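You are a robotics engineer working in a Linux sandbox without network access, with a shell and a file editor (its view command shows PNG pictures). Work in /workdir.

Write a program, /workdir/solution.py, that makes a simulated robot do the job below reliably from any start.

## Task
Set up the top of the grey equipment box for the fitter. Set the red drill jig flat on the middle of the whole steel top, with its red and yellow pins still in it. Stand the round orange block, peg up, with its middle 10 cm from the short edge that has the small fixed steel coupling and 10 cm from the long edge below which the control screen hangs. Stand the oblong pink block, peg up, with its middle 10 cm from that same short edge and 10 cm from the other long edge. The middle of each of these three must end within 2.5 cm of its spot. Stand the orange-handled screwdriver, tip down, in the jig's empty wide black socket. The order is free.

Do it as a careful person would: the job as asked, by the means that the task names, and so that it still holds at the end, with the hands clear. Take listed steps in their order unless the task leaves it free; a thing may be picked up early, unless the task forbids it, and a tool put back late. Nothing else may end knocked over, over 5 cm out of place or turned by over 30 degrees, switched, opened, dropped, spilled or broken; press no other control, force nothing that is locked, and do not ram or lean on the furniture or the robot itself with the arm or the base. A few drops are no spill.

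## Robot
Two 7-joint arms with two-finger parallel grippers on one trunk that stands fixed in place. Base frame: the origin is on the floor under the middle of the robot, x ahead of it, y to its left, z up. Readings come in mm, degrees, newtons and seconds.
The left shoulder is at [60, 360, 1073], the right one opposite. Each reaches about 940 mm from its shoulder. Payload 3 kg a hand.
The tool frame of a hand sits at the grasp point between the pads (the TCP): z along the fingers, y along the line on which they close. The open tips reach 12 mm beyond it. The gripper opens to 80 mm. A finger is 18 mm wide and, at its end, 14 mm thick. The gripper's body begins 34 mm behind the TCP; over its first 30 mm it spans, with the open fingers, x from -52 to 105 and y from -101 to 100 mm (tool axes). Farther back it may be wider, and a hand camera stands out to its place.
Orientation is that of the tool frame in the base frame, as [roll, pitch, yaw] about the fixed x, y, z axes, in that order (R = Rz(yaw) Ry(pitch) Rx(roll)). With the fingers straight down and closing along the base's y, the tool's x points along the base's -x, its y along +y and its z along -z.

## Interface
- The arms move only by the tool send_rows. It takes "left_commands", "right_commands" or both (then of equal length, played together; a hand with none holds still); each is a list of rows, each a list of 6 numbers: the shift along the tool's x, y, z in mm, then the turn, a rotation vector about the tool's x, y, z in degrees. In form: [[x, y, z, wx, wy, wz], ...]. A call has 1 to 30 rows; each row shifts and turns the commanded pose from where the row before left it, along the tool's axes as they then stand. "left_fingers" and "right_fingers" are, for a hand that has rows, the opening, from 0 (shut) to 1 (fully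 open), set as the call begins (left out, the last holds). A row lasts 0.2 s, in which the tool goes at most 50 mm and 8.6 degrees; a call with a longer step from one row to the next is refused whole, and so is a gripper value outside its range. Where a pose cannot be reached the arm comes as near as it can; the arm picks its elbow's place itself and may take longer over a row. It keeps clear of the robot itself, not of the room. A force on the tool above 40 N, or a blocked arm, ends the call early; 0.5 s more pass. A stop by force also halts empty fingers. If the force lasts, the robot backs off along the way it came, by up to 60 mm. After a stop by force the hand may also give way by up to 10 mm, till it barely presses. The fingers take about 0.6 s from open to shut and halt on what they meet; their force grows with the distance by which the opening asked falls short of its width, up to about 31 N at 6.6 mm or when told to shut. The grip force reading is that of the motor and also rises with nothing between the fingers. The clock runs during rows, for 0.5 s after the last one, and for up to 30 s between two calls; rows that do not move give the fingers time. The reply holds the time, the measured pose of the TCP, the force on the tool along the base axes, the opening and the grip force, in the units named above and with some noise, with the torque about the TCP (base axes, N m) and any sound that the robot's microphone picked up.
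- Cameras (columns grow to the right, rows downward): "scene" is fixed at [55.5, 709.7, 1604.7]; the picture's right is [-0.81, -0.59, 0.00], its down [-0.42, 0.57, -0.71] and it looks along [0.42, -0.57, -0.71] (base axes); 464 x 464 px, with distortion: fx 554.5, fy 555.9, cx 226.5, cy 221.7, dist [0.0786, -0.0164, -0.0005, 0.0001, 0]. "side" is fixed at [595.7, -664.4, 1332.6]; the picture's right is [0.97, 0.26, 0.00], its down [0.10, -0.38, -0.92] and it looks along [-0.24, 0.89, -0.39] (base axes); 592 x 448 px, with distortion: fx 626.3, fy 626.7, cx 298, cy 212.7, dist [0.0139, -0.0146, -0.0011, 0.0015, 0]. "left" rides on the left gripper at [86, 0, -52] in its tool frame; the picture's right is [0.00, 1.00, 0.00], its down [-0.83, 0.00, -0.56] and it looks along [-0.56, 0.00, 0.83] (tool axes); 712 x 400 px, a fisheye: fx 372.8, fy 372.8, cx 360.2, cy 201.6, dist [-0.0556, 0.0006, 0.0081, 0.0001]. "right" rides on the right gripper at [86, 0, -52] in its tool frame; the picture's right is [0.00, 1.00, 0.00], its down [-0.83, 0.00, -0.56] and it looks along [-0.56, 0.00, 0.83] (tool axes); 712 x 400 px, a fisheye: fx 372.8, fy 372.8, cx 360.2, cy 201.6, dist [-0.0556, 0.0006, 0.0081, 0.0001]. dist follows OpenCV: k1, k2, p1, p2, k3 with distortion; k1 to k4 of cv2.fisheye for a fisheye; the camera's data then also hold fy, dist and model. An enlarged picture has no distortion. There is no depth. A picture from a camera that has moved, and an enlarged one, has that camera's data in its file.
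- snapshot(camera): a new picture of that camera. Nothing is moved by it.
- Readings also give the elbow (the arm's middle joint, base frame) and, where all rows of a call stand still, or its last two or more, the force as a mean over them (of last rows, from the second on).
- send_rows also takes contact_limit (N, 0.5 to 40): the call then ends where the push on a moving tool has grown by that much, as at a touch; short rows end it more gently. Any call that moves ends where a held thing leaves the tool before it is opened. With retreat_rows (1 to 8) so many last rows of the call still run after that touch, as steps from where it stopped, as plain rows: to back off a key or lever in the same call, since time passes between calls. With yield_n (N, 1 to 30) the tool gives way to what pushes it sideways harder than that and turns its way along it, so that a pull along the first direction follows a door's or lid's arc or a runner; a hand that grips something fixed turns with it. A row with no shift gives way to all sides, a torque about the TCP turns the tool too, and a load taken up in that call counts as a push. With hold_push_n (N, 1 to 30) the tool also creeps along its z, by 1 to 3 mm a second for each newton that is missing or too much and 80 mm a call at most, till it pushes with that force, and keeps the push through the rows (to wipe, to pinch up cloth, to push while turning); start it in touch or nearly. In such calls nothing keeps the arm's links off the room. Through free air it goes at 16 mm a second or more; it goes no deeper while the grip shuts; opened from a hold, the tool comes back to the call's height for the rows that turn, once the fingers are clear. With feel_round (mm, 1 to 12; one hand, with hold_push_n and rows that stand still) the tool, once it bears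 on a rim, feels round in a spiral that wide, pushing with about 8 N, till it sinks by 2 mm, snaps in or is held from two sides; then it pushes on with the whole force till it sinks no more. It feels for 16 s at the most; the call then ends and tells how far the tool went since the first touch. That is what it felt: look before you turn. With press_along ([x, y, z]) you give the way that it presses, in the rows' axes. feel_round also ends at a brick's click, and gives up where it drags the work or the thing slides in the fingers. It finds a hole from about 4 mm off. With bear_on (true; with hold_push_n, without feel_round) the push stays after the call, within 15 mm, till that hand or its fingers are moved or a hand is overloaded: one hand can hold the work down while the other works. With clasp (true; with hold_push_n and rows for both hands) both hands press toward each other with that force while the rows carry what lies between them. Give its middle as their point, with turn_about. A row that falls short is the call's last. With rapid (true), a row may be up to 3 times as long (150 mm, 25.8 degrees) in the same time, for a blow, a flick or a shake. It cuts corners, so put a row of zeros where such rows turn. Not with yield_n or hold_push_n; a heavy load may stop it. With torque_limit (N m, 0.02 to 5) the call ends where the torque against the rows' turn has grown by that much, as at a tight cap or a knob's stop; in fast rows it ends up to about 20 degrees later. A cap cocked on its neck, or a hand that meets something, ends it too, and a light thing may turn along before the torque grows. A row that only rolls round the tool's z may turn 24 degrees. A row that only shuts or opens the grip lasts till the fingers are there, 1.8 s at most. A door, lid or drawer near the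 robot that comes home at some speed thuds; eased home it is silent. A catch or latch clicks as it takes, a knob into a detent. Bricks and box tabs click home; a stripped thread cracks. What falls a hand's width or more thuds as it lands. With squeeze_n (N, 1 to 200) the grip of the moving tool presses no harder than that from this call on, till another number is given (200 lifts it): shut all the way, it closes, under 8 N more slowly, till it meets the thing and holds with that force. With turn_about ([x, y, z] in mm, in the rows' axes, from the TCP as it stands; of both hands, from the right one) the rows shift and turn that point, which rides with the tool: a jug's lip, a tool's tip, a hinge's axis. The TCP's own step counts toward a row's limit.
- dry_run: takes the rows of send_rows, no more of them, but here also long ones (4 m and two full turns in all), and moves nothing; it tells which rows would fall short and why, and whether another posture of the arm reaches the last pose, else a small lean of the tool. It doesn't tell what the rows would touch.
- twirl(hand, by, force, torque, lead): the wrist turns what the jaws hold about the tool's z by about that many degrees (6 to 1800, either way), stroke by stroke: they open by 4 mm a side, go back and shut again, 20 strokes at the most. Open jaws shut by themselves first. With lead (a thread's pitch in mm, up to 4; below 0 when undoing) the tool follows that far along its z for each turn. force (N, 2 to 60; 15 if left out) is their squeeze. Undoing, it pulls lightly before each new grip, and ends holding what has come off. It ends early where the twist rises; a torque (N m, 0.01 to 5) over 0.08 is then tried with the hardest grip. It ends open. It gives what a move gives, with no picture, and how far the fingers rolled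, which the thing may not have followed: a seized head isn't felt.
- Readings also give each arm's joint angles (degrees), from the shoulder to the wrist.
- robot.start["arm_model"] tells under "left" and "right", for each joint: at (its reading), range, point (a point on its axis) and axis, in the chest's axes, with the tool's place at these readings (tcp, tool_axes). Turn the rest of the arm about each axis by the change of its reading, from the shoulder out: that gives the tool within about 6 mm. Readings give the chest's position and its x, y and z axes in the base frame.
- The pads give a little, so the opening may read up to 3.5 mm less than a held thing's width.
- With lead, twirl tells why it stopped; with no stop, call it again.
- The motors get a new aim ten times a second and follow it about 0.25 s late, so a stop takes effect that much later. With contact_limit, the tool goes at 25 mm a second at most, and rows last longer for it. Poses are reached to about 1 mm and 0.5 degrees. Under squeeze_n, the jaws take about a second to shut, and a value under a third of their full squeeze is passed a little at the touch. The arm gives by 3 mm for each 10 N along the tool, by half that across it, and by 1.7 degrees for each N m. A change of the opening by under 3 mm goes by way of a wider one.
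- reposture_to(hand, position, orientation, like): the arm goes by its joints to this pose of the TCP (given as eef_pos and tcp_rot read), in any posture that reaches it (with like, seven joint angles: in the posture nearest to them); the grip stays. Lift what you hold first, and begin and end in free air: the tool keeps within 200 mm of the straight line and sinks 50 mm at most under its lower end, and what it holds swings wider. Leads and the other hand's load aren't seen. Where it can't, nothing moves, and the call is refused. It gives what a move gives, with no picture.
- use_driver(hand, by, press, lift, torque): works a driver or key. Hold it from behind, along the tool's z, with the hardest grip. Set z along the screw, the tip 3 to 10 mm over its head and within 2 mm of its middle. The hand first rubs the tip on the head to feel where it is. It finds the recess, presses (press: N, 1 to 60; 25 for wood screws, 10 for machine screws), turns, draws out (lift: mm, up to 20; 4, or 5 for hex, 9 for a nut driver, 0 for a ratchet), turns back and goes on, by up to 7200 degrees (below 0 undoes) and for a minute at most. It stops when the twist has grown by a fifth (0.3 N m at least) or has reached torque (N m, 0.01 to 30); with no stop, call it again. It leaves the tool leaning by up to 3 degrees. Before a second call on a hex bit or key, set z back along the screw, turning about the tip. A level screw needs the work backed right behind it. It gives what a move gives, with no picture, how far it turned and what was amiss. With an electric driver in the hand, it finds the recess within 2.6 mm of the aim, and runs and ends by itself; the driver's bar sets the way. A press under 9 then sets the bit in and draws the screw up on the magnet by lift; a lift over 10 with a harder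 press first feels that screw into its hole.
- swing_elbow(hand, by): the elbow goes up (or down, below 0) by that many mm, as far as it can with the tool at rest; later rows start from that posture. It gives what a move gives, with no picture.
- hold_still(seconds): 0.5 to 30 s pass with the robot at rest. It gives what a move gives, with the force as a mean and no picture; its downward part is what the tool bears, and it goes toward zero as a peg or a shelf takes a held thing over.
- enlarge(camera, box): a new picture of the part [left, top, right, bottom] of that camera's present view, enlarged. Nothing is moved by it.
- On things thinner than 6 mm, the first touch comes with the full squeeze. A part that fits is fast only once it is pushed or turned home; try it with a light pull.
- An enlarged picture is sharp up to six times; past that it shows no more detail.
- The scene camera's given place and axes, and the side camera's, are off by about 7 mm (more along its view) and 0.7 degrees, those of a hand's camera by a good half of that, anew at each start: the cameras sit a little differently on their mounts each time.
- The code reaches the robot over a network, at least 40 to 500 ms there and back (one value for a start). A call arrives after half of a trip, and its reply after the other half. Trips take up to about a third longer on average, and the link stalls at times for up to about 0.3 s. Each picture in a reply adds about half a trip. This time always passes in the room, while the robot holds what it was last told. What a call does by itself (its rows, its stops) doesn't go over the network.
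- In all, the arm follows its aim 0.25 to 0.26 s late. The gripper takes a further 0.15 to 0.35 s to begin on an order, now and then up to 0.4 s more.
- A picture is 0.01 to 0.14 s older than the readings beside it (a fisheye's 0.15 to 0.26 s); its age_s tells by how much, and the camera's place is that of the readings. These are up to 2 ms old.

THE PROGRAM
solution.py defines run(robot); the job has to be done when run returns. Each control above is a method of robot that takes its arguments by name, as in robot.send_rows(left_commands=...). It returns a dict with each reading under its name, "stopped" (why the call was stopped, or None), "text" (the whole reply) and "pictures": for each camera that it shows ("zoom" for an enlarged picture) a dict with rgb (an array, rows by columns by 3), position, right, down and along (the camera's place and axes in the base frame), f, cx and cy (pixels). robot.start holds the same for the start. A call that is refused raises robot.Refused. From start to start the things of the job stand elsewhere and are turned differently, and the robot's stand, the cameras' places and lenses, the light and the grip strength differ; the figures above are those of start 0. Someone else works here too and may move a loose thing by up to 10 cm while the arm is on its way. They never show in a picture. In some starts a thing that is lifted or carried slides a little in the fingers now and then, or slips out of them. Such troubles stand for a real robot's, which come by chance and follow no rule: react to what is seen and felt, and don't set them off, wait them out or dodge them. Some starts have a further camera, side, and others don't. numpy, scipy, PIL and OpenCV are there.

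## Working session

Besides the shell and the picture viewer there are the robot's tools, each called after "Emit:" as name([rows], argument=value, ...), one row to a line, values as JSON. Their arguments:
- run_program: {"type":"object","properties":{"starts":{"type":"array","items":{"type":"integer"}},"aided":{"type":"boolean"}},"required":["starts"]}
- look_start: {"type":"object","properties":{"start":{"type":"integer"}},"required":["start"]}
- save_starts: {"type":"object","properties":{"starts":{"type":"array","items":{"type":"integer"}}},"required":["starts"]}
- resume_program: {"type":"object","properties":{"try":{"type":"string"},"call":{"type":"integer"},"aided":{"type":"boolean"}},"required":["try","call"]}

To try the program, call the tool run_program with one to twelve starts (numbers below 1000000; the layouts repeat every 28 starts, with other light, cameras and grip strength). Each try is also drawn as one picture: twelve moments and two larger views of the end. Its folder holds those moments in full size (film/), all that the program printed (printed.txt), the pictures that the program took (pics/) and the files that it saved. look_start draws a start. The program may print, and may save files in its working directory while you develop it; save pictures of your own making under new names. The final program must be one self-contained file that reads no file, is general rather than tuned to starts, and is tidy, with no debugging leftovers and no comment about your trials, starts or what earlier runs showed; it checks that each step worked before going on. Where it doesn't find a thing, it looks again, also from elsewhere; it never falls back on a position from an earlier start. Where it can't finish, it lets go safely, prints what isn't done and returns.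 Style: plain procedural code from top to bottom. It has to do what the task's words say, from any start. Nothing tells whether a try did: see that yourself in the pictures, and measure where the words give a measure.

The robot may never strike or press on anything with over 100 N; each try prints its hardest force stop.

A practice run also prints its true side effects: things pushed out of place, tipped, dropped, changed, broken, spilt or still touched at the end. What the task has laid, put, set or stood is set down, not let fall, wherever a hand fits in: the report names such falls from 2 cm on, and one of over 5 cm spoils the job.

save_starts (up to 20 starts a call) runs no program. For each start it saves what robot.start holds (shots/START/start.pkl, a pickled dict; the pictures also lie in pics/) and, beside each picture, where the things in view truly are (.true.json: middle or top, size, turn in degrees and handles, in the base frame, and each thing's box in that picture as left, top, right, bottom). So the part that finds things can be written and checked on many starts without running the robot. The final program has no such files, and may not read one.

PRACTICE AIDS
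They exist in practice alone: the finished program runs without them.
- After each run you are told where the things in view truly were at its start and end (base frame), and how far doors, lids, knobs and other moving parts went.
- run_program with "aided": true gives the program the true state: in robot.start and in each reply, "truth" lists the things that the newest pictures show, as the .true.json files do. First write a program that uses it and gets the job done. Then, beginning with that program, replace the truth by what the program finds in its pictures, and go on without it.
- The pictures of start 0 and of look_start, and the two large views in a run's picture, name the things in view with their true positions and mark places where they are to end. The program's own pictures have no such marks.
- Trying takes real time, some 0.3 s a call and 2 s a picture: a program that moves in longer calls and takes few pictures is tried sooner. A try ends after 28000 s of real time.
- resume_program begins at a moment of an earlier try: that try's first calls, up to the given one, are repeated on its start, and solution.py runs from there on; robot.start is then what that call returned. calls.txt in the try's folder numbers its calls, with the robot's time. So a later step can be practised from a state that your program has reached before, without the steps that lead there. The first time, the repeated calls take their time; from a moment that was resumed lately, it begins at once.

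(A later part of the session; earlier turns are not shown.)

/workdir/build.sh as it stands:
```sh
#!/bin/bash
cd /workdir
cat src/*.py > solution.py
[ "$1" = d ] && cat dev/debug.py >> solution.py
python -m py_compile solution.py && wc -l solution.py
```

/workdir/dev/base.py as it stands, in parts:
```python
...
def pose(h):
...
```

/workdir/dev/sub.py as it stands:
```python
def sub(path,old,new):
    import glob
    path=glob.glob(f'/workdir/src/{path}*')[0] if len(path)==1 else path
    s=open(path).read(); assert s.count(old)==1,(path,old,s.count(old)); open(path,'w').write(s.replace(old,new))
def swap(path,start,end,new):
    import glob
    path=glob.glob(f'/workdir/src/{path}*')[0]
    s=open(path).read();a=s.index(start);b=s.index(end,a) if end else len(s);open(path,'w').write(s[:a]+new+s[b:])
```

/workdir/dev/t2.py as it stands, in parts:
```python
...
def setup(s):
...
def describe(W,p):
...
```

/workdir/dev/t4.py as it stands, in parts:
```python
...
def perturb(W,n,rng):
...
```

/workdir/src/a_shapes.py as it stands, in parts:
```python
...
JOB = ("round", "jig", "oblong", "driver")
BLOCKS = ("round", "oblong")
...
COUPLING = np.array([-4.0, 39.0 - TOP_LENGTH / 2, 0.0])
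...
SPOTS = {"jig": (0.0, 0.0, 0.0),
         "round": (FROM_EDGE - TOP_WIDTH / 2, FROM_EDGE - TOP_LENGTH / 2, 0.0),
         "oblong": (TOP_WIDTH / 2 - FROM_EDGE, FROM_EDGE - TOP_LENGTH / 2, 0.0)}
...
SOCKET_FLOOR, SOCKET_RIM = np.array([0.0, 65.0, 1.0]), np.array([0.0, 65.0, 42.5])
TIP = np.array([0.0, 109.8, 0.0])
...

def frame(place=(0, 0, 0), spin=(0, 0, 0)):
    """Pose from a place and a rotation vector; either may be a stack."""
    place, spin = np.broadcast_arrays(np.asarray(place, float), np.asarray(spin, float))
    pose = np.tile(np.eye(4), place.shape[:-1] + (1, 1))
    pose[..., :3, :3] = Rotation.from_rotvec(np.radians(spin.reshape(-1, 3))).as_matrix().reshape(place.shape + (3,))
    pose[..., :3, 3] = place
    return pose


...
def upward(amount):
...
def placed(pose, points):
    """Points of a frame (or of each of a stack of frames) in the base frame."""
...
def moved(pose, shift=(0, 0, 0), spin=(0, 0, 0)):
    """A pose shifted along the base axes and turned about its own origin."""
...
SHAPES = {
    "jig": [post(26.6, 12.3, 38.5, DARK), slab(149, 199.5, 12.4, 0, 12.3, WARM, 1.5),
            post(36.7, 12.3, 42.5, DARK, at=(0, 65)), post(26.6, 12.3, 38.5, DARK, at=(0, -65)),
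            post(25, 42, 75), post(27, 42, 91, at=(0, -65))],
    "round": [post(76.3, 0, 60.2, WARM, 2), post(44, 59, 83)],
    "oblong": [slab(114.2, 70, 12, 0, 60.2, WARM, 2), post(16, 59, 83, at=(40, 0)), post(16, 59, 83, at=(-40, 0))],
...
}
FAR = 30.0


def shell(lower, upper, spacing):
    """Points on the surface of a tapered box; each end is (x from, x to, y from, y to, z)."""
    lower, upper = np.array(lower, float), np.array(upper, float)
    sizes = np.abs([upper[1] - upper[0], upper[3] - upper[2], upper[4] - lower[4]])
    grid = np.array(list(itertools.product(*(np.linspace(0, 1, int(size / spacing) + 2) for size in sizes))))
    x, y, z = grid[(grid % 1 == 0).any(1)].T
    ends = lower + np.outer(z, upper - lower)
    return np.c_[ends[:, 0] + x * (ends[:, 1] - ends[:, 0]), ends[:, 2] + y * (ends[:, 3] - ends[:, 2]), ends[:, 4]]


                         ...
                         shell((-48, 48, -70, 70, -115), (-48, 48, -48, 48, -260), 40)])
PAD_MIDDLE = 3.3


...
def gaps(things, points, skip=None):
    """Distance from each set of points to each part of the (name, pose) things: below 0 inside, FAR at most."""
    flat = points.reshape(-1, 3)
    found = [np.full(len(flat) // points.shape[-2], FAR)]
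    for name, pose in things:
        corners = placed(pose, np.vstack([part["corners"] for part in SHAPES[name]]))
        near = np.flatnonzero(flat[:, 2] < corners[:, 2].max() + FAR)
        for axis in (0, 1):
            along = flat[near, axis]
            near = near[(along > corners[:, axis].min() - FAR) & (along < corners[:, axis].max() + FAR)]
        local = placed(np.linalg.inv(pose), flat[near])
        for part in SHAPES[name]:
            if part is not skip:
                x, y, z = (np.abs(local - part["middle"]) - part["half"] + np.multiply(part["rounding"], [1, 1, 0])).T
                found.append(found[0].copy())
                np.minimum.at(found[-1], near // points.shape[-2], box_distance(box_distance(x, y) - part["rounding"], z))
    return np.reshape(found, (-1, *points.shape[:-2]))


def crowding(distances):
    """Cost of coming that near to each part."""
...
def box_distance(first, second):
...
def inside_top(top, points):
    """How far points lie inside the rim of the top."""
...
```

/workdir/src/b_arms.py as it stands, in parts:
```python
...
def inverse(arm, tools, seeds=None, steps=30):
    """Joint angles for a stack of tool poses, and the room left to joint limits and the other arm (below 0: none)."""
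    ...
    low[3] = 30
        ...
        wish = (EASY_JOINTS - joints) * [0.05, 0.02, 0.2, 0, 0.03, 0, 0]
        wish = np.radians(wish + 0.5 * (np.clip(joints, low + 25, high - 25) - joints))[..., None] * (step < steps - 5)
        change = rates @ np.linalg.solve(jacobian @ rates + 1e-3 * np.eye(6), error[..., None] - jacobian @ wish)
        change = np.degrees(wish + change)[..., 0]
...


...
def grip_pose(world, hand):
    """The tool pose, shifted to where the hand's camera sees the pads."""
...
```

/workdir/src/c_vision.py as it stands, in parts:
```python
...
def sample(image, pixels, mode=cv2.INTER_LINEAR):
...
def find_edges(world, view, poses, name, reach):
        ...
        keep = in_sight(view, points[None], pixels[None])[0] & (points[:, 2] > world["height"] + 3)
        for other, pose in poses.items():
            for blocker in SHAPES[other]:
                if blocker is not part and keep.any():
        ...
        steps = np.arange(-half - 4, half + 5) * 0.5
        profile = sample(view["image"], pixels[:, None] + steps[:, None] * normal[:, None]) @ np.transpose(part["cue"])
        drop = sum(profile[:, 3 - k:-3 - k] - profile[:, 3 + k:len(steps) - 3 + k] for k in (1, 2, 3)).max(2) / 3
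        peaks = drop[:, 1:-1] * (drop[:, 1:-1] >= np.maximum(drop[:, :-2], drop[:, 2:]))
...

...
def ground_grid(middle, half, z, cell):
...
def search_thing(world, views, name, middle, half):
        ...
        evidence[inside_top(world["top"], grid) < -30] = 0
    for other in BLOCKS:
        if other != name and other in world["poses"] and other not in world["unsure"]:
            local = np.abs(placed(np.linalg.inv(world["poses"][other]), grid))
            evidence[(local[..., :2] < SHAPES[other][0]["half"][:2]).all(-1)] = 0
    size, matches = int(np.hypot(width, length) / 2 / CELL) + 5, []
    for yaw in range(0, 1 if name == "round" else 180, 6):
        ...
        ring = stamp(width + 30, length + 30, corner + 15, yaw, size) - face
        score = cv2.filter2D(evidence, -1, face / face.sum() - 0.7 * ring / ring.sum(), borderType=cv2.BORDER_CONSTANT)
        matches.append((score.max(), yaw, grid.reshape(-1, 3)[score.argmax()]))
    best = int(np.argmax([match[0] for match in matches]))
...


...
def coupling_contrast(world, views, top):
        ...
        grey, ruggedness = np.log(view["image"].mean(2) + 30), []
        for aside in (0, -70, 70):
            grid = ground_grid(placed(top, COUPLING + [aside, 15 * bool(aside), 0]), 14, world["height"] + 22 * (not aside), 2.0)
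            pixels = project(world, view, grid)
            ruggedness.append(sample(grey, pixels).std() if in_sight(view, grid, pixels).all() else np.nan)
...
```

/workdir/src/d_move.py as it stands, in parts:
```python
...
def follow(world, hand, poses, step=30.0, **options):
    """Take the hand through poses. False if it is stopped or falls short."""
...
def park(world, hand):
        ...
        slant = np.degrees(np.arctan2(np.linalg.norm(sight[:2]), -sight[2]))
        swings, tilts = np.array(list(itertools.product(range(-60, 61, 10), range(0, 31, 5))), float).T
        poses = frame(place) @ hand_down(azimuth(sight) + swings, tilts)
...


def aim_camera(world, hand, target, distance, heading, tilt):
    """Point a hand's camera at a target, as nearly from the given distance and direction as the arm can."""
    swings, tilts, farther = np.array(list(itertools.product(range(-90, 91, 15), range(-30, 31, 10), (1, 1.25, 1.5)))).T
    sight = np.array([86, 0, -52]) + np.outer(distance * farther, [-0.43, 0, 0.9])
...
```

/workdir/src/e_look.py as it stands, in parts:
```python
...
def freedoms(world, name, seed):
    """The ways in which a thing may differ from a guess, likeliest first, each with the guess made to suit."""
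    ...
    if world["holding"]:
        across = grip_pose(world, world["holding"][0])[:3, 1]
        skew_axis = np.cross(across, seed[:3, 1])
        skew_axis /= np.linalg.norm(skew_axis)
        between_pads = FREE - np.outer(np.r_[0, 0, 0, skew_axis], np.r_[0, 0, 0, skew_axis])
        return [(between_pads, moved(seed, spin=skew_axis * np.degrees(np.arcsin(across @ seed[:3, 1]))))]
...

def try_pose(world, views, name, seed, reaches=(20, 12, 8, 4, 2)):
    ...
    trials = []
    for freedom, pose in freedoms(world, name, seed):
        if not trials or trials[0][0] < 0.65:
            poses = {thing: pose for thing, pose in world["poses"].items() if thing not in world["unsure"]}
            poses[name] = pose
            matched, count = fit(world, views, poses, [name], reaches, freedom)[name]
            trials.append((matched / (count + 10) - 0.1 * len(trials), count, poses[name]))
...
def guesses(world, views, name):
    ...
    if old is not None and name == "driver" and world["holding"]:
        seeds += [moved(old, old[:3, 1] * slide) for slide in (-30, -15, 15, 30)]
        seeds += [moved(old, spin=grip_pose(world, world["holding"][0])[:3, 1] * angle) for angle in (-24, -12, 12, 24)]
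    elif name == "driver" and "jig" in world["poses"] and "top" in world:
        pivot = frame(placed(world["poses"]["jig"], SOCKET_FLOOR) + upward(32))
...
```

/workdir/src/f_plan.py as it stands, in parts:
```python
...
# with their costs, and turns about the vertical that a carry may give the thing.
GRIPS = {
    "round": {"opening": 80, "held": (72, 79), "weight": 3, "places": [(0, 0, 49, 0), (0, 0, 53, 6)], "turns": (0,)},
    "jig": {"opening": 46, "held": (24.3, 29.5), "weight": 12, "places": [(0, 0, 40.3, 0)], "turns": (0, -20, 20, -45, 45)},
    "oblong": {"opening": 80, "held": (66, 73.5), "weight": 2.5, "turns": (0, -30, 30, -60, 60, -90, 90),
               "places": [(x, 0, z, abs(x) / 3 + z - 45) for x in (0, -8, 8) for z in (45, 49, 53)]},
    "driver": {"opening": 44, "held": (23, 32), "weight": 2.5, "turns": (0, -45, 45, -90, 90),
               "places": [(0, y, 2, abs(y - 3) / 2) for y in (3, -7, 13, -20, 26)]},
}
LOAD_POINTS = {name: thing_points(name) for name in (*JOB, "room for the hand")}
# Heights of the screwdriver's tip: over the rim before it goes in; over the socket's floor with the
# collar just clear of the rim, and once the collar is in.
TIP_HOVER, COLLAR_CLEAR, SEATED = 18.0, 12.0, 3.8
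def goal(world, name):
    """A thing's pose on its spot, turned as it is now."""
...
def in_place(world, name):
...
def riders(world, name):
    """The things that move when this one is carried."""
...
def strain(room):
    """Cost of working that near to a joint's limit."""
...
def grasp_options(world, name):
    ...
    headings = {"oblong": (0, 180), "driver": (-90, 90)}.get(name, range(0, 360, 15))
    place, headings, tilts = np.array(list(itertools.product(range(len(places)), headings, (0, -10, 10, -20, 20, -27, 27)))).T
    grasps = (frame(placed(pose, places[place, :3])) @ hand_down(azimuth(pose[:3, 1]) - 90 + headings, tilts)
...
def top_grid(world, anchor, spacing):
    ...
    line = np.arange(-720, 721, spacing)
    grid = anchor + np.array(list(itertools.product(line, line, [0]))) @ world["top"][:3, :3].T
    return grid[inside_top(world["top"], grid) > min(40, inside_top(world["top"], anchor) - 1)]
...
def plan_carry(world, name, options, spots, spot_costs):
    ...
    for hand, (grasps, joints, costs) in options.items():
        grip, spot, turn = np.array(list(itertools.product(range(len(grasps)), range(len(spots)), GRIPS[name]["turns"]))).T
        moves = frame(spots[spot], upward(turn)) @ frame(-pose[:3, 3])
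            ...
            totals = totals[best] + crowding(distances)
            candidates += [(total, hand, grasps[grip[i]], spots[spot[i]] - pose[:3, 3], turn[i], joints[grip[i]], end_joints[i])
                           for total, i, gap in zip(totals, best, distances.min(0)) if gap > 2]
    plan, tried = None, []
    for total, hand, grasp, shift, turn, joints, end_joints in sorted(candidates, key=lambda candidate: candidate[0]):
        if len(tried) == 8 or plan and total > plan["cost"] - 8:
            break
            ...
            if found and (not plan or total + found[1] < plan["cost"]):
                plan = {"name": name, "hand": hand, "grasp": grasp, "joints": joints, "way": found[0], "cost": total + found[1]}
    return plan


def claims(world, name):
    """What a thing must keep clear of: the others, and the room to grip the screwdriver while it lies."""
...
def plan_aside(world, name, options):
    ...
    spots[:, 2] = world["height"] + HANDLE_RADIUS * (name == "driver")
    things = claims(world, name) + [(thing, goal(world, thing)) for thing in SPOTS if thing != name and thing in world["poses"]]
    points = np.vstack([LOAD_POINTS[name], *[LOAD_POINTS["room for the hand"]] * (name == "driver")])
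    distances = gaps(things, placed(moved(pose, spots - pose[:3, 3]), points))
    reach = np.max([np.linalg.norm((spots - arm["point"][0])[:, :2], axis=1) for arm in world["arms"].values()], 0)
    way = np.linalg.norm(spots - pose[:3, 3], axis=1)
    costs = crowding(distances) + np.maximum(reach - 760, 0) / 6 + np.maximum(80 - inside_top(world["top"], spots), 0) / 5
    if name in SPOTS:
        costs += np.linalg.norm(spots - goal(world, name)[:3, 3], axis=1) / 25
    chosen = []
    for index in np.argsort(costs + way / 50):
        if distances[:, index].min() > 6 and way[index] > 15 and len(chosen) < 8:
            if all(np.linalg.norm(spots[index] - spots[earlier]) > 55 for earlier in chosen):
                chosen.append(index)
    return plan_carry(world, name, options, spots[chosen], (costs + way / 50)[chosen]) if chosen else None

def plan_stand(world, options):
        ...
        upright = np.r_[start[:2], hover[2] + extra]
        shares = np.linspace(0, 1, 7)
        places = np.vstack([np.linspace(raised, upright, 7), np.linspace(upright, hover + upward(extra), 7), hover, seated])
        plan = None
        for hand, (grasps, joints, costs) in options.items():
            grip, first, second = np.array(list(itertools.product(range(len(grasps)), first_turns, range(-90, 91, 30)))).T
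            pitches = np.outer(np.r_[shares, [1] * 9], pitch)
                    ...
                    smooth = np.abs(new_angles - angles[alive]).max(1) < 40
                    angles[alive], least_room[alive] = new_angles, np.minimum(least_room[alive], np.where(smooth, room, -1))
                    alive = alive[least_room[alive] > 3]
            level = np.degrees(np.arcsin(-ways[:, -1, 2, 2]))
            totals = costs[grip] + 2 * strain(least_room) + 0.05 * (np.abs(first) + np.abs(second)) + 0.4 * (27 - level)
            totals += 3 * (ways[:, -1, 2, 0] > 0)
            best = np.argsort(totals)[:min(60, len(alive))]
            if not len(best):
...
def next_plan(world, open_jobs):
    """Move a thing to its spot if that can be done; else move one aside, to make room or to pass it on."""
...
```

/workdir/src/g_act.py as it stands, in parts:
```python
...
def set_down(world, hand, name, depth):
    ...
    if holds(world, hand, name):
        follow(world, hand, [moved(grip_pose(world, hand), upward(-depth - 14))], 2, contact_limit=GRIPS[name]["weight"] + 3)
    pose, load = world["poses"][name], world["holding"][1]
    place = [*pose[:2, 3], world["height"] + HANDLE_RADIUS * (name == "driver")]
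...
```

```bash
cd /workdir; export OMP_NUM_THREADS=1 OPENBLAS_NUM_THREADS=1; python - <<'E'
exec(open('dev/sub.py').read())
sub('a','''def frame(place''','''def combinations(*choices):
    """One array for each list of choices; together they hold every way to take one from each."""
    return np.array(list(itertools.product(*choices))).T


def frame(place''')
sub('a','''    grid = np.array(list(itertools.product(*(np.linspace(0, 1, int(size / spacing) + 2) for size in sizes))))
''','''    grid = combinations(*(np.linspace(0, 1, int(size / spacing) + 2) for size in sizes)).T
''')
sub('a','''                x, y, z = (np.abs(local - part["middle"]) - part["half"] + np.multiply(part["rounding"], [1, 1, 0])).T
                found.append(found[0].copy())
                np.minimum.at(found[-1], near // points.shape[-2], box_distance(box_distance(x, y) - part["rounding"], z))
''','''                x, y, z = (np.abs(local - part["middle"]) - part["half"]).T
                aside = box_distance(x + part["rounding"], y + part["rounding"]) - part["rounding"]
                found.append(found[0].copy())
                np.minimum.at(found[-1], near // points.shape[-2], box_distance(aside, z))
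''')
sub('a','''FAR = 30.0
''','''FAR = 30.0  # gaps wider than this are all alike
''')
sub('a','''PAD_MIDDLE = 3.3
''','''PAD_MIDDLE = 3.3  # along the tool's z
''')
sub('b','''        wish = np.radians(wish + 0.5 * (np.clip(joints, low + 25, high - 25) - joints))[..., None] * (step < steps - 5)
''','''        wish += 0.5 * (np.clip(joints, low + 25, high - 25) - joints)
        wish = np.radians(wish)[..., None] * (step < steps - 5)
''')
sub('c','''        profile = sample(view["image"], pixels[:, None] + steps[:, None] * normal[:, None]) @ np.transpose(part["cue"])
''','''        colours = sample(view["image"], pixels[:, None] + steps[:, None] * normal[:, None])
        profile = colours @ np.transpose(part["cue"])
''')
sub('c','''        for other, pose in poses.items():
            for blocker in SHAPES[other]:''','''        for thing, pose in poses.items():
            for blocker in SHAPES[thing]:''')
sub('c','''    for other in BLOCKS:
        if other != name and other in world["poses"] and other not in world["unsure"]:
            local = np.abs(placed(np.linalg.inv(world["poses"][other]), grid))
            evidence[(local[..., :2] < SHAPES[other][0]["half"][:2]).all(-1)] = 0
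''','''    for block in BLOCKS:
        if block != name and block in world["poses"] and block not in world["unsure"]:
            local = np.abs(placed(np.linalg.inv(world["poses"][block]), grid))
            evidence[(local[..., :2] < SHAPES[block][0]["half"][:2]).all(-1)] = 0
''')
sub('c','''        score = cv2.filter2D(evidence, -1, face / face.sum() - 0.7 * ring / ring.sum(), borderType=cv2.BORDER_CONSTANT)
''','''        kernel = face / face.sum() - 0.7 * ring / ring.sum()
        score = cv2.filter2D(evidence, -1, kernel, borderType=cv2.BORDER_CONSTANT)
''')
sub('c','''        for aside in (0, -70, 70):
            grid = ground_grid(placed(top, COUPLING + [aside, 15 * bool(aside), 0]), 14, world["height"] + 22 * (not aside), 2.0)
''','''        for offset in (0, 0, 22), (-70, 15, 0), (70, 15, 0):
            grid = ground_grid(placed(top, COUPLING + offset), 14, world["height"] + offset[2], 2.0)
''')
sub('d','np.array(list(itertools.product(range(-90, 91, 15), range(-30, 31, 10), (1, 1.25, 1.5)))).T','combinations(range(-90, 91, 15), range(-30, 31, 10), (1, 1.25, 1.5))')
sub('d','np.array(list(itertools.product(range(-60, 61, 10), range(0, 31, 5))), float).T','combinations(range(-60, 61, 10), range(0, 31, 5))')
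sub('e','''        seeds += [moved(old, old[:3, 1] * slide) for slide in (-30, -15, 15, 30)]
        seeds += [moved(old, spin=grip_pose(world, world["holding"][0])[:3, 1] * angle) for angle in (-24, -12, 12, 24)]
''','''        across = grip_pose(world, world["holding"][0])[:3, 1]
        seeds += [moved(old, old[:3, 1] * slide) for slide in (-30, -15, 15, 30)]
        seeds += [moved(old, spin=across * angle) for angle in (-24, -12, 12, 24)]
''')
sub('e','''    for freedom, pose in freedoms(world, name, seed):''','''    for freedom, guess in freedoms(world, name, seed):''')
sub('e','''            poses[name] = pose
''','''            poses[name] = guess
''')
swap('f','GRIPS = {','LOAD_POINTS =','''GRIPS = {
    "round": {"opening": 80, "held": (72, 79), "weight": 3, "turns": (0,),
              "places": [(0, 0, 49, 0), (0, 0, 53, 6)]},
    "jig": {"opening": 46, "held": (24.3, 29.5), "weight": 12, "turns": (0, -20, 20, -45, 45),
            "places": [(0, 0, 40.3, 0)]},
    "oblong": {"opening": 80, "held": (66, 73.5), "weight": 2.5, "turns": (0, -30, 30, -60, 60, -90, 90),
               "places": [(x, 0, z, abs(x) / 3 + z - 45) for x in (0, -8, 8) for z in (45, 49, 53)]},
    "driver": {"opening": 44, "held": (23, 32), "weight": 2.5, "turns": (0, -45, 45, -90, 90),
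               "places": [(0, y, 2, abs(y - 3) / 2) for y in (3, -7, 13, -20, 26)]},
}
''')
sub('f','np.array(list(itertools.product(range(len(places)), headings, (0, -10, 10, -20, 20, -27, 27)))).T','combinations(range(len(places)), headings, (0, -10, 10, -20, 20, -27, 27))')
sub('f','np.array(list(itertools.product(line, line, [0]))) @','combinations(line, line, [0]).T @')
sub('f','np.array(list(itertools.product(range(len(grasps)), range(len(spots)), GRIPS[name]["turns"]))).T','combinations(range(len(grasps)), range(len(spots)), GRIPS[name]["turns"])')
sub('f','''            candidates += [(total, hand, grasps[grip[i]], spots[spot[i]] - pose[:3, 3], turn[i], joints[grip[i]], end_joints[i])
                           for total, i, gap in zip(totals, best, distances.min(0)) if gap > 2]
    plan, tried = None, []
    for total, hand, grasp, shift, turn, joints, end_joints in sorted(candidates, key=lambda candidate: candidate[0]):
''','''            shifts = spots[spot] - pose[:3, 3]
            candidates += [(total, hand, grasps[grip[i]], shifts[i], turn[i], joints[grip[i]], end_joints[i])
                           for total, i, gap in zip(totals, best, distances.min(0)) if gap > 2]
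    candidates.sort(key=lambda candidate: candidate[0])
    plan, tried = None, []
    for total, hand, grasp, shift, turn, joints, end_joints in candidates:
''')
sub('f','''                plan = {"name": name, "hand": hand, "grasp": grasp, "joints": joints, "way": found[0], "cost": total + found[1]}
''','''                plan = {"name": name, "hand": hand, "grasp": grasp, "joints": joints,
                        "way": found[0], "cost": total + found[1]}
''')
sub('f','''    things = claims(world, name) + [(thing, goal(world, thing)) for thing in SPOTS if thing != name and thing in world["poses"]]
''','''    things = claims(world, name)
    things += [(thing, goal(world, thing)) for thing in SPOTS if thing != name and thing in world["poses"]]
''')
sub('f','''    costs = crowding(distances) + np.maximum(reach - 760, 0) / 6 + np.maximum(80 - inside_top(world["top"], spots), 0) / 5
    if name in SPOTS:
        costs += np.linalg.norm(spots - goal(world, name)[:3, 3], axis=1) / 25
    chosen = []
    for index in np.argsort(costs + way / 50):
''','''    near_rim = np.maximum(80 - inside_top(world["top"], spots), 0)
    costs = crowding(distances) + np.maximum(reach - 760, 0) / 6 + near_rim / 5 + way / 50
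    if name in SPOTS:
        costs += np.linalg.norm(spots - goal(world, name)[:3, 3], axis=1) / 25
    chosen = []
    for index in np.argsort(costs):
''')
sub('f','(costs + way / 50)[chosen])','costs[chosen])')
sub('f','''        shares = np.linspace(0, 1, 7)
        places = np.vstack([np.linspace(raised, upright, 7), np.linspace(upright, hover + upward(extra), 7), hover, seated])
''','''        shares = np.linspace(0, 1, 7)
        turning, crossing = np.linspace(raised, upright, 7), np.linspace(upright, hover + upward(extra), 7)
        places = np.vstack([turning, crossing, hover, seated])
''')
sub('f','np.array(list(itertools.product(range(len(grasps)), first_turns, range(-90, 91, 30)))).T','combinations(range(len(grasps)), first_turns, range(-90, 91, 30))')
sub('f','''                    angles[alive], least_room[alive] = new_angles, np.minimum(least_room[alive], np.where(smooth, room, -1))
''','''                    angles[alive] = new_angles
                    least_room[alive] = np.minimum(least_room[alive], np.where(smooth, room, -1))
''')
sub('f','''            totals = costs[grip] + 2 * strain(least_room) + 0.05 * (np.abs(first) + np.abs(second)) + 0.4 * (27 - level)
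            totals += 3 * (ways[:, -1, 2, 0] > 0)
''','''            tip_hidden = ways[:, -1, 2, 0] > 0
            totals = costs[grip] + 2 * strain(least_room) + 0.05 * (np.abs(first) + np.abs(second))
            totals += 0.4 * (27 - level) + 3 * tip_hidden
''')
sub('g','''        follow(world, hand, [moved(grip_pose(world, hand), upward(-depth - 14))], 2, contact_limit=GRIPS[name]["weight"] + 3)
''','''        lowest = moved(grip_pose(world, hand), upward(-depth - 14))
        follow(world, hand, [lowest], 2, contact_limit=GRIPS[name]["weight"] + 3)
''')
E
awk 'length>118{print FILENAME":"FNR": "$0}' src/*.py; grep -n "itertools" src/*.py | cut -c1-150; cat dev/t4.py; cat dev/t2all.sh
```

```text
src/a_shapes.py:7:import itertools
src/a_shapes.py:39:    return np.array(list(itertools.product(*choices))).T
src/c_vision.py:134:        for view, (index, name) in itertools.product(views, enumerate(names)):
exec(open('dev/t2.py').read().split("if __name__")[0])
def perturb(W,n,rng):
    for _ in range(200):
        a=rng.uniform(0,2*np.pi);d=rng.uniform(30,100)
        p=moved(W['poses'][n],[d*np.cos(a),d*np.sin(a),0],[0,0,rng.uniform(-25,25)])
        pts=placed(p,thing_points(n))
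        if inside_top(W['top'],pts).min()>5 and gaps([(k,v) for k,v in W['poses'].items() if k!=n],pts).min()>3:
            W['poses'][n]=p;return f"MOVE {n} {placed(np.linalg.inv(W['top']),p[:3,3])[:2].round()} {azimuth(p[:3,0])-azimuth(W['top'][:3,0]):.0f}"
    return 'nomove'
def sim(seed):
    rng=np.random.default_rng(seed);s=seed%28;W=setup(s);stage=rng.integers(4);o=[]
    for k in range(12):
        jobs=[n for n in JOB if not in_place(W,n)]
        if not jobs:break
        p=next_plan(W,jobs)
        if k==stage and p:
            o.append(perturb(W,p['name'] if rng.random()<.75 else rng.choice([*JOB,'packs']),rng));continue
        if not p:o.append('FAIL '+str(jobs));break
        n=p['name'];o.append(describe(W,p))
        if 'way' in p:
            m=frame([0,0,p['grasp'][2,3]-p['way'][0][2,3]])@p['way'][-1]@np.linalg.inv(p['grasp'])
            for r in riders(W,n):W['poses'][r]=m@W['poses'][r]
            if not in_place(W,n):o[-1]+=' ->'+str(placed(np.linalg.inv(W['top']),W['poses'][n][:3,3])[:2].round())
        else:W['poses'][n]=frame([0,0,-59.5])@p['crossing'][-1]@np.linalg.inv(p['grasp'])@W['poses'][n]
    else:o.append('FAIL loop')
    print(seed,s,W['middle'][:2].round(),' | '.join(o),flush=True)
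if __name__=='__main__':
    for seed in map(int,sys.argv[1:]):sim(seed)
#!/bin/bash
export OMP_NUM_THREADS=1 OPENBLAS_NUM_THREADS=1; cd /workdir
python dev/t2.py $(seq 0 13) > /tmp/t2a.txt &  python dev/t2.py $(seq 14 27) > /tmp/t2b.txt; wait; cat /tmp/t2a.txt /tmp/t2b.txt > /tmp/t2.txt
```

```bash
cd /workdir; export OMP_NUM_THREADS=1 OPENBLAS_NUM_THREADS=1; cat > dev/t12.py <<'E'
exec(open('dev/t4.py').read().split("def sim")[0])
from multiprocessing import Pool
def sim(seed):
    rng=np.random.default_rng(seed);s=seed%28;W=setup(s);o=[]
    for n in SPOTS:W['poses'][n]=goal(W,n)
    n=['jig','jig','round','oblong'][seed//28%4];o.append(perturb(W,n,rng))
    lean=rng.choice([0,13.5])
    W['poses']['driver']=frame(placed(W['poses']['jig'],SOCKET_FLOOR)+upward(32))@frame(spin=upward(rng.uniform(0,360)))@frame(spin=[lean-90,0,0])@frame([0,32,0]-TIP)
    for k in range(6):
        jobs=[n for n in JOB if not in_place(W,n)]
        if not jobs:break
        p=next_plan(W,jobs)
        if not p:o.append('FAIL '+str(jobs));break
        n=p['name'];o.append(describe(W,p))
        m=frame([0,0,p['grasp'][2,3]-p['way'][0][2,3]])@p['way'][-1]@np.linalg.inv(p['grasp'])
        for r in riders(W,n):W['poses'][r]=m@W['poses'][r]
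    else:o.append('FAIL loop')
    return f"{seed} {W['middle'][:2].round()} lean{lean} "+' | '.join(o)
R=Pool(2).map(sim,range(112),1)
print(len(R),sum('FAIL' in r for r in R),[sum('FAIL' in r for r in R[i:i+28]) for i in range(0,112,28)]);print('\n'.join([r[:200] for r in R if 'FAIL' in r][:12]));print(R[0],R[1],sep='\n')
E
time python dev/t12.py
```

```text
112 0 [0, 0, 0, 0]

0 [479. 160.] lean0.0 MOVE jig [32. 37.] -23 | jig:l h-143 t20 z43 c33 lift9 turn-0 len49
1 [554. 343.] lean0.0 MOVE jig [ 49. -16.] -4 | jig:l h56 t20 z43 c32 lift9 turn0 len53
real	0m41.448s
user	1m13.940s
sys	0m3.361s
```

```bash
cd /workdir; ./build.sh d
```

```text
1489 solution.py
```

Emit:
run_program(starts=[142,179,184,187,188,189,193,195], aided=true)

```text
start 142: the program ran to its end; ended at 313 s after 209 calls; force stops 0; side effects: none; picture: runs/017_start142/film.png
truly, at the start (base frame, mm): drill jig middle [664.0, 77.0, 887.0], turned 0.0 degrees; equipment box top top [554.0, -23.0, 866.0], turned 0.0 degrees; round locating nest middle [380.0, 297.0, 907.0], turned 0.0 degrees; oblong locating nest middle [719.0, 302.0, 907.0], turned 1.0 degrees; torque driver middle [404.0, 27.0, 879.0], turned 0.0 degrees; jig's bush socket top [664.0, 142.0, 867.0], turned 0.0 degrees; sealed kit pack middle [545.0, 292.0, 906.0], turned 1.0 degrees; coupling dust cap middle [550.0, -278.0, 909.0], turned 0.0 degrees; sealed kit pack middle [543.0, 292.0, 879.0], turned 0.0 degrees; red locating pin middle [664.0, 12.0, 919.0], turned 0.0 degrees; yellow locating pin middle [664.0, 77.0, 911.0], turned 0.0 degrees
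truly, at the end (base frame, mm): drill jig middle [552.0, 29.0, 887.0], turned 0.0 degrees; equipment box top top [554.0, -23.0, 866.0], turned 0.0 degrees; round locating nest middle [429.0, -213.0, 907.0], turned 0.0 degrees; oblong locating nest middle [676.0, -216.0, 907.0], turned 92.0 degrees; torque driver middle [547.0, 96.0, 951.0], turned -40.0 degrees; jig's bush socket top [552.0, 94.0, 867.0], turned 0.0 degrees; coupling dust cap middle [550.0, -278.0, 909.0], turned 0.0 degrees; sealed kit pack middle [545.0, 292.0, 906.0], turned 1.0 degrees; sealed kit pack middle [543.0, 292.0, 879.0], turned 0.0 degrees
truly, parts that move: pendant power switch turns from 0 (shut) to 90 (open) degrees: 90 at the start, 90 to 90 on the way, 90 at the end; pendant stop button slides from 0 (shut) to 5 (open) mm: 0 at the start, 0 to 0 on the way, 0 at the end; equipment box isolator turns from 0 (shut) to 90 (open) degrees: 90 at the start, 90 to 90 on the way, 90 at the end; equipment box door turns from 0 (shut) to 110 (open) degrees: 0 at the start, 0 to 0 on the way, 0 at the end; antenna turns from 0 (shut) to 180 (open) degrees: 0 at the start, 0 to 0 on the way, 0 at the end; emergency stop button slides from 0 (shut) to 6 (open) mm: 0 at the start, 0 to 0 on the way, 0 at the end; blue reset button slides from 0 (shut) to 3 (open) mm: -0 at the start, -0 to -0 on the way, -0 at the end
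Done: all four things are in their places.

start 179: the program ran to its end; ended at 277 s after 160 calls; force stops 0; side effects: none; picture: runs/017_start179/film.png
truly, at the start (base frame, mm): drill jig middle [588.0, 140.0, 887.0], turned 0.0 degrees; equipment box top top [478.0, 40.0, 866.0], turned 0.0 degrees; round locating nest middle [304.0, 360.0, 907.0], turned 0.0 degrees; oblong locating nest middle [643.0, 365.0, 907.0], turned 1.0 degrees; torque driver middle [328.0, 90.0, 879.0], turned 0.0 degrees; jig's bush socket top [588.0, 205.0, 867.0], turned 0.0 degrees; sealed kit pack middle [469.0, 355.0, 906.0], turned 1.0 degrees; sealed kit pack middle [467.0, 355.0, 879.0], turned 0.0 degrees; coupling dust cap middle [474.0, -215.0, 909.0], turned 0.0 degrees; red locating pin middle [588.0, 75.0, 919.0], turned 0.0 degrees; yellow locating pin middle [588.0, 140.0, 911.0], turned 0.0 degrees; emergency stop button middle [611.0, -277.0, 749.0], slid to 0.0 (shut 0.0, open 6.0)
truly, at the end (base frame, mm): drill jig middle [477.0, 95.0, 887.0], turned 0.0 degrees; equipment box top top [478.0, 40.0, 866.0], turned 0.0 degrees; round locating nest middle [349.0, -151.0, 907.0], turned 0.0 degrees; oblong locating nest middle [605.0, -151.0, 907.0], turned 2.0 degrees; torque driver middle [482.0, 159.0, 951.0], turned 80.0 degrees; jig's bush socket top [477.0, 160.0, 867.0], turned 0.0 degrees; coupling dust cap middle [474.0, -215.0, 909.0], turned 0.0 degrees; sealed kit pack middle [469.0, 355.0, 906.0], turned 1.0 degrees; sealed kit pack middle [467.0, 355.0, 879.0], turned 0.0 degrees
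truly, parts that move: emergency stop button slides from 0 (shut) to 6 (open) mm: 0 at the start, 0 to 0 on the way, 0 at the end; pendant power switch turns from 0 (shut) to 90 (open) degrees: 90 at the start, 90 to 90 on the way, 90 at the end; pendant stop button slides from 0 (shut) to 5 (open) mm: 0 at the start, 0 to 0 on the way, 0 at the end; equipment box isolator turns from 0 (shut) to 90 (open) degrees: 90 at the start, 90 to 90 on the way, 90 at the end; equipment box door turns from 0 (shut) to 110 (open) degrees: 0 at the start, 0 to 0 on the way, 0 at the end; antenna turns from 0 (shut) to 180 (open) degrees: 0 at the start, 0 to 0 on the way, 0 at the end
Done: all four things are in their places.

start 184: the program ran to its end; ended at 310 s after 202 calls; force stops 0; side effects: none; picture: runs/017_start184/film.png
truly, at the start (base frame, mm): drill jig middle [714.0, 276.0, 887.0], turned 0.0 degrees; equipment box top top [604.0, 176.0, 866.0], turned 0.0 degrees; round locating nest middle [430.0, 496.0, 907.0], turned 0.0 degrees; oblong locating nest middle [769.0, 501.0, 907.0], turned 1.0 degrees; torque driver middle [454.0, 226.0, 879.0], turned 0.0 degrees; jig's bush socket top [714.0, 341.0, 867.0], turned 0.0 degrees; sealed kit pack middle [595.0, 491.0, 906.0], turned 1.0 degrees; coupling dust cap middle [600.0, -79.0, 909.0], turned 0.0 degrees; sealed kit pack middle [593.0, 491.0, 879.0], turned 0.0 degrees; yellow locating pin middle [714.0, 276.0, 911.0], turned 0.0 degrees; red locating pin middle [714.0, 211.0, 919.0], turned 0.0 degrees; pendant stop button middle [361.0, 106.0, 803.0], slid to 0.0 (shut 0.0, open 5.0); pendant power switch middle [361.0, 286.0, 795.0], turned to 90.0 degrees (shut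 0.0, open 90.0)
truly, at the end (base frame, mm): drill jig middle [605.0, 226.0, 887.0], turned 0.0 degrees; equipment box top top [604.0, 176.0, 866.0], turned 0.0 degrees; round locating nest middle [480.0, -18.0, 907.0], turned 0.0 degrees; oblong locating nest middle [729.0, -19.0, 907.0], turned 2.0 degrees; torque driver middle [603.0, 293.0, 951.0], turned 0.0 degrees; jig's bush socket top [605.0, 291.0, 867.0], turned 0.0 degrees; sealed kit pack middle [595.0, 491.0, 906.0], turned 1.0 degrees; sealed kit pack middle [593.0, 491.0, 879.0], turned 0.0 degrees
truly, parts that move: pendant stop button slides from 0 (shut) to 5 (open) mm: 0 at the start, 0 to 0 on the way, 0 at the end; pendant power switch turns from 0 (shut) to 90 (open) degrees: 90 at the start, 90 to 90 on the way, 90 at the end; equipment box isolator turns from 0 (shut) to 90 (open) degrees: 90 at the start, 90 to 90 on the way, 90 at the end; emergency stop button slides from 0 (shut) to 6 (open) mm: 0 at the start, 0 to 0 on the way, 0 at the end; antenna turns from 0 (shut) to 180 (open) degrees: 0 at the start, 0 to 0 on the way, 0 at the end; blue reset button slides from 0 (shut) to 3 (open) mm: -0 at the start, -0 to -0 on the way, -0 at the end; equipment box door turns from 0 (shut) to 110 (open) degrees: 0 at the start, 0 to 0 on the way, 0 at the end
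Done: all four things are in their places.

start 187: the program ran to its end; ended at 254 s after 165 calls; force stops 0; side effects: none; picture: runs/017_start187/film.png
truly, at the start (base frame, mm): drill jig middle [714.0, 287.0, 887.0], turned 0.0 degrees; equipment box top top [604.0, 187.0, 866.0], turned 0.0 degrees; round locating nest middle [430.0, 507.0, 907.0], turned 0.0 degrees; oblong locating nest middle [769.0, 512.0, 907.0], turned 1.0 degrees; torque driver middle [454.0, 237.0, 879.0], turned 0.0 degrees; jig's bush socket top [714.0, 352.0, 867.0], turned 0.0 degrees; coupling dust cap middle [600.0, -68.0, 909.0], turned 0.0 degrees; sealed kit pack middle [595.0, 502.0, 906.0], turned 1.0 degrees; sealed kit pack middle [593.0, 502.0, 879.0], turned 0.0 degrees; pendant power switch middle [361.0, 297.0, 795.0], turned to 90.0 degrees (shut 0.0, open 90.0); red locating pin middle [714.0, 222.0, 919.0], turned 0.0 degrees; pendant stop button middle [361.0, 117.0, 803.0], slid to 0.0 (shut 0.0, open 5.0)
truly, at the end (base frame, mm): drill jig middle [604.0, 239.0, 887.0], turned 0.0 degrees; equipment box top top [604.0, 187.0, 866.0], turned 0.0 degrees; round locating nest middle [478.0, -6.0, 907.0], turned 0.0 degrees; oblong locating nest middle [728.0, -6.0, 907.0], turned 2.0 degrees; torque driver middle [604.0, 310.0, 951.0], turned 0.0 degrees; jig's bush socket top [604.0, 304.0, 867.0], turned 0.0 degrees; sealed kit pack middle [595.0, 502.0, 906.0], turned 1.0 degrees; sealed kit pack middle [593.0, 502.0, 879.0], turned 0.0 degrees
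truly, parts that move: pendant power switch turns from 0 (shut) to 90 (open) degrees: 90 at the start, 90 to 90 on the way, 90 at the end; pendant stop button slides from 0 (shut) to 5 (open) mm: 0 at the start, 0 to 0 on the way, 0 at the end; equipment box isolator turns from 0 (shut) to 90 (open) degrees: 90 at the start, 90 to 90 on the way, 90 at the end; emergency stop button slides from 0 (shut) to 6 (open) mm: 0 at the start, 0 to 0 on the way, 0 at the end; antenna turns from 0 (shut) to 180 (open) degrees: 0 at the start, 0 to 0 on the way, 0 at the end; blue reset button slides from 0 (shut) to 3 (open) mm: -0 at the start, -0 to -0 on the way, -0 at the end; equipment box door turns from 0 (shut) to 110 (open) degrees: 0 at the start, 0 to 0 on the way, 0 at the end
Done: all four things are in their places.

start 188: the program ran to its end; ended at 272 s after 188 calls; force stops 0; side effects: none; picture: runs/017_start188/film.png
truly, at the start (base frame, mm): drill jig middle [821.0, 140.0, 887.0], turned 0.0 degrees; equipment box top top [711.0, 40.0, 866.0], turned 0.0 degrees; round locating nest middle [537.0, 360.0, 907.0], turned 0.0 degrees; oblong locating nest middle [876.0, 365.0, 907.0], turned 1.0 degrees; torque driver middle [561.0, 90.0, 879.0], turned 0.0 degrees; jig's bush socket top [821.0, 205.0, 867.0], turned 0.0 degrees; coupling dust cap middle [707.0, -215.0, 909.0], turned 0.0 degrees; sealed kit pack middle [702.0, 355.0, 906.0], turned 1.0 degrees; sealed kit pack middle [700.0, 355.0, 879.0], turned 0.0 degrees
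truly, at the end (base frame, mm): drill jig middle [713.0, 89.0, 887.0], turned -1.0 degrees; equipment box top top [711.0, 40.0, 866.0], turned 0.0 degrees; round locating nest middle [587.0, -154.0, 907.0], turned 0.0 degrees; oblong locating nest middle [836.0, -153.0, 907.0], turned 1.0 degrees; torque driver middle [715.0, 153.0, 951.0], turned 0.0 degrees; jig's bush socket top [714.0, 154.0, 867.0], turned -1.0 degrees
truly, parts that move: pendant power switch turns from 0 (shut) to 90 (open) degrees: 90 at the start, 90 to 90 on the way, 90 at the end; pendant stop button slides from 0 (shut) to 5 (open) mm: 0 at the start, 0 to 0 on the way, 0 at the end; equipment box isolator turns from 0 (shut) to 90 (open) degrees: 90 at the start, 90 to 90 on the way, 90 at the end; antenna turns from 0 (shut) to 180 (open) degrees: 0 at the start, 0 to 0 on the way, 0 at the end; emergency stop button slides from 0 (shut) to 6 (open) mm: 0 at the start, 0 to 0 on the way, 0 at the end; equipment box door turns from 0 (shut) to 110 (open) degrees: 0 at the start, 0 to 0 on the way, 0 at the end
Done: all four things are in their places.

start 189: the program ran to its end; ended at 309 s after 214 calls; force stops 0; side effects: none; picture: runs/017_start189/film.png
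truly, at the start (base frame, mm): drill jig middle [614.0, -27.0, 887.0], turned 0.0 degrees; equipment box top top [504.0, -127.0, 866.0], turned 0.0 degrees; round locating nest middle [330.0, 193.0, 907.0], turned 0.0 degrees; oblong locating nest middle [669.0, 198.0, 907.0], turned 1.0 degrees; torque driver middle [354.0, -77.0, 879.0], turned 0.0 degrees; jig's bush socket top [614.0, 38.0, 867.0], turned 0.0 degrees; sealed kit pack middle [495.0, 188.0, 906.0], turned 1.0 degrees; sealed kit pack middle [493.0, 188.0, 879.0], turned 0.0 degrees; yellow locating pin middle [614.0, -27.0, 911.0], turned 0.0 degrees; red locating pin middle [614.0, -92.0, 919.0], turned 0.0 degrees; coupling dust cap middle [500.0, -382.0, 909.0], turned 0.0 degrees; pendant power switch middle [261.0, -17.0, 795.0], turned to 90.0 degrees (shut 0.0, open 90.0)
truly, at the end (base frame, mm): drill jig middle [504.0, -74.0, 887.0], turned 0.0 degrees; equipment box top top [504.0, -127.0, 866.0], turned 0.0 degrees; round locating nest middle [379.0, -317.0, 907.0], turned 0.0 degrees; oblong locating nest middle [626.0, -320.0, 907.0], turned 1.0 degrees; torque driver middle [500.0, 3.0, 949.0], turned 23.0 degrees; jig's bush socket top [504.0, -9.0, 867.0], turned 0.0 degrees; coupling dust cap middle [500.0, -382.0, 909.0], turned 0.0 degrees; sealed kit pack middle [495.0, 188.0, 906.0], turned 1.0 degrees; sealed kit pack middle [493.0, 188.0, 879.0], turned 0.0 degrees
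truly, parts that move: pendant power switch turns from 0 (shut) to 90 (open) degrees: 90 at the start, 90 to 90 on the way, 90 at the end; pendant stop button slides from 0 (shut) to 5 (open) mm: 0 at the start, 0 to 0 on the way, 0 at the end; equipment box isolator turns from 0 (shut) to 90 (open) degrees: 90 at the start, 90 to 90 on the way, 90 at the end; equipment box door turns from 0 (shut) to 110 (open) degrees: 0 at the start, 0 to 0 on the way, 0 at the end; antenna turns from 0 (shut) to 180 (open) degrees: 0 at the start, 0 to 0 on the way, 0 at the end
Done: all four things are in their places.

start 193: the program ran to its end; ended at 253 s after 170 calls; force stops 0; side effects: none; picture: runs/017_start193/film.png
truly, at the start (base frame, mm): drill jig middle [617.0, 140.0, 887.0], turned 0.0 degrees; equipment box top top [507.0, 40.0, 866.0], turned 0.0 degrees; round locating nest middle [333.0, 360.0, 907.0], turned 0.0 degrees; oblong locating nest middle [672.0, 365.0, 907.0], turned 1.0 degrees; torque driver middle [357.0, 90.0, 879.0], turned 0.0 degrees; jig's bush socket top [617.0, 205.0, 867.0], turned 0.0 degrees; sealed kit pack middle [498.0, 355.0, 906.0], turned 1.0 degrees; coupling dust cap middle [503.0, -215.0, 909.0], turned 0.0 degrees; sealed kit pack middle [496.0, 355.0, 879.0], turned 0.0 degrees; red locating pin middle [617.0, 75.0, 919.0], turned 0.0 degrees; yellow locating pin middle [617.0, 140.0, 911.0], turned 0.0 degrees
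truly, at the end (base frame, mm): drill jig middle [507.0, 89.0, 887.0], turned 0.0 degrees; equipment box top top [507.0, 40.0, 866.0], turned 0.0 degrees; round locating nest middle [381.0, -154.0, 907.0], turned 0.0 degrees; oblong locating nest middle [633.0, -153.0, 907.0], turned 2.0 degrees; torque driver middle [506.0, 153.0, 951.0], turned 30.0 degrees; jig's bush socket top [506.0, 154.0, 867.0], turned 0.0 degrees; coupling dust cap middle [503.0, -215.0, 909.0], turned 0.0 degrees; sealed kit pack middle [498.0, 355.0, 906.0], turned 1.0 degrees; sealed kit pack middle [496.0, 355.0, 879.0], turned 0.0 degrees
truly, parts that move: pendant power switch turns from 0 (shut) to 90 (open) degrees: 90 at the start, 90 to 90 on the way, 90 at the end; pendant stop button slides from 0 (shut) to 5 (open) mm: 0 at the start, 0 to 0 on the way, 0 at the end; equipment box isolator turns from 0 (shut) to 90 (open) degrees: 90 at the start, 90 to 90 on the way, 90 at the end; equipment box door turns from 0 (shut) to 110 (open) degrees: 0 at the start, 0 to 0 on the way, 0 at the end; emergency stop button slides from 0 (shut) to 6 (open) mm: 0 at the start, 0 to 0 on the way, 0 at the end; antenna turns from 0 (shut) to 180 (open) degrees: 0 at the start, 0 to 0 on the way, 0 at the end
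Done: all four things are in their places.

start 195: the program ran to its end; ended at 432 s after 308 calls; force stops 0; side effects: none; picture: runs/017_start195/film.png
truly, at the start (base frame, mm): drill jig middle [664.0, 328.0, 887.0], turned 0.0 degrees; equipment box top top [554.0, 228.0, 866.0], turned 0.0 degrees; round locating nest middle [380.0, 548.0, 907.0], turned 0.0 degrees; oblong locating nest middle [719.0, 553.0, 907.0], turned 1.0 degrees; torque driver middle [404.0, 278.0, 879.0], turned 0.0 degrees; jig's bush socket top [664.0, 393.0, 867.0], turned 0.0 degrees; coupling dust cap middle [550.0, -27.0, 909.0], turned 0.0 degrees; red locating pin middle [664.0, 263.0, 919.0], turned 0.0 degrees; sealed kit pack middle [545.0, 543.0, 906.0], turned 1.0 degrees; sealed kit pack middle [543.0, 543.0, 879.0], turned 0.0 degrees; pendant power switch middle [311.0, 338.0, 795.0], turned to 90.0 degrees (shut 0.0, open 90.0); yellow locating pin middle [664.0, 328.0, 911.0], turned 0.0 degrees; pendant stop button middle [311.0, 158.0, 803.0], slid to 0.0 (shut 0.0, open 5.0)
truly, at the end (base frame, mm): drill jig middle [555.0, 282.0, 887.0], turned 1.0 degrees; equipment box top top [554.0, 228.0, 866.0], turned 0.0 degrees; round locating nest middle [429.0, 35.0, 907.0], turned 0.0 degrees; oblong locating nest middle [677.0, 38.0, 907.0], turned 2.0 degrees; torque driver middle [554.0, 347.0, 951.0], turned 0.0 degrees; jig's bush socket top [554.0, 347.0, 867.0], turned 1.0 degrees; sealed kit pack middle [545.0, 543.0, 906.0], turned 1.0 degrees; sealed kit pack middle [543.0, 543.0, 879.0], turned 0.0 degrees
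truly, parts that move: pendant power switch turns from 0 (shut) to 90 (open) degrees: 90 at the start, 90 to 90 on the way, 90 at the end; pendant stop button slides from 0 (shut) to 5 (open) mm: 0 at the start, 0 to 0 on the way, 0 at the end; equipment box isolator turns from 0 (shut) to 90 (open) degrees: 90 at the start, 90 to 90 on the way, 90 at the end; antenna turns from 0 (shut) to 180 (open) degrees: 0 at the start, 0 to 0 on the way, 0 at the end; emergency stop button slides from 0 (shut) to 6 (open) mm: 0 at the start, 0 to 0 on the way, 0 at the end; blue reset button slides from 0 (shut) to 3 (open) mm: -0 at the start, -0 to -0 on the way, -0 at the end; equipment box door turns from 0 (shut) to 110 (open) degrees: 0 at the start, 0 to 0 on the way, 0 at the end
Done: all four things are in their places.
```

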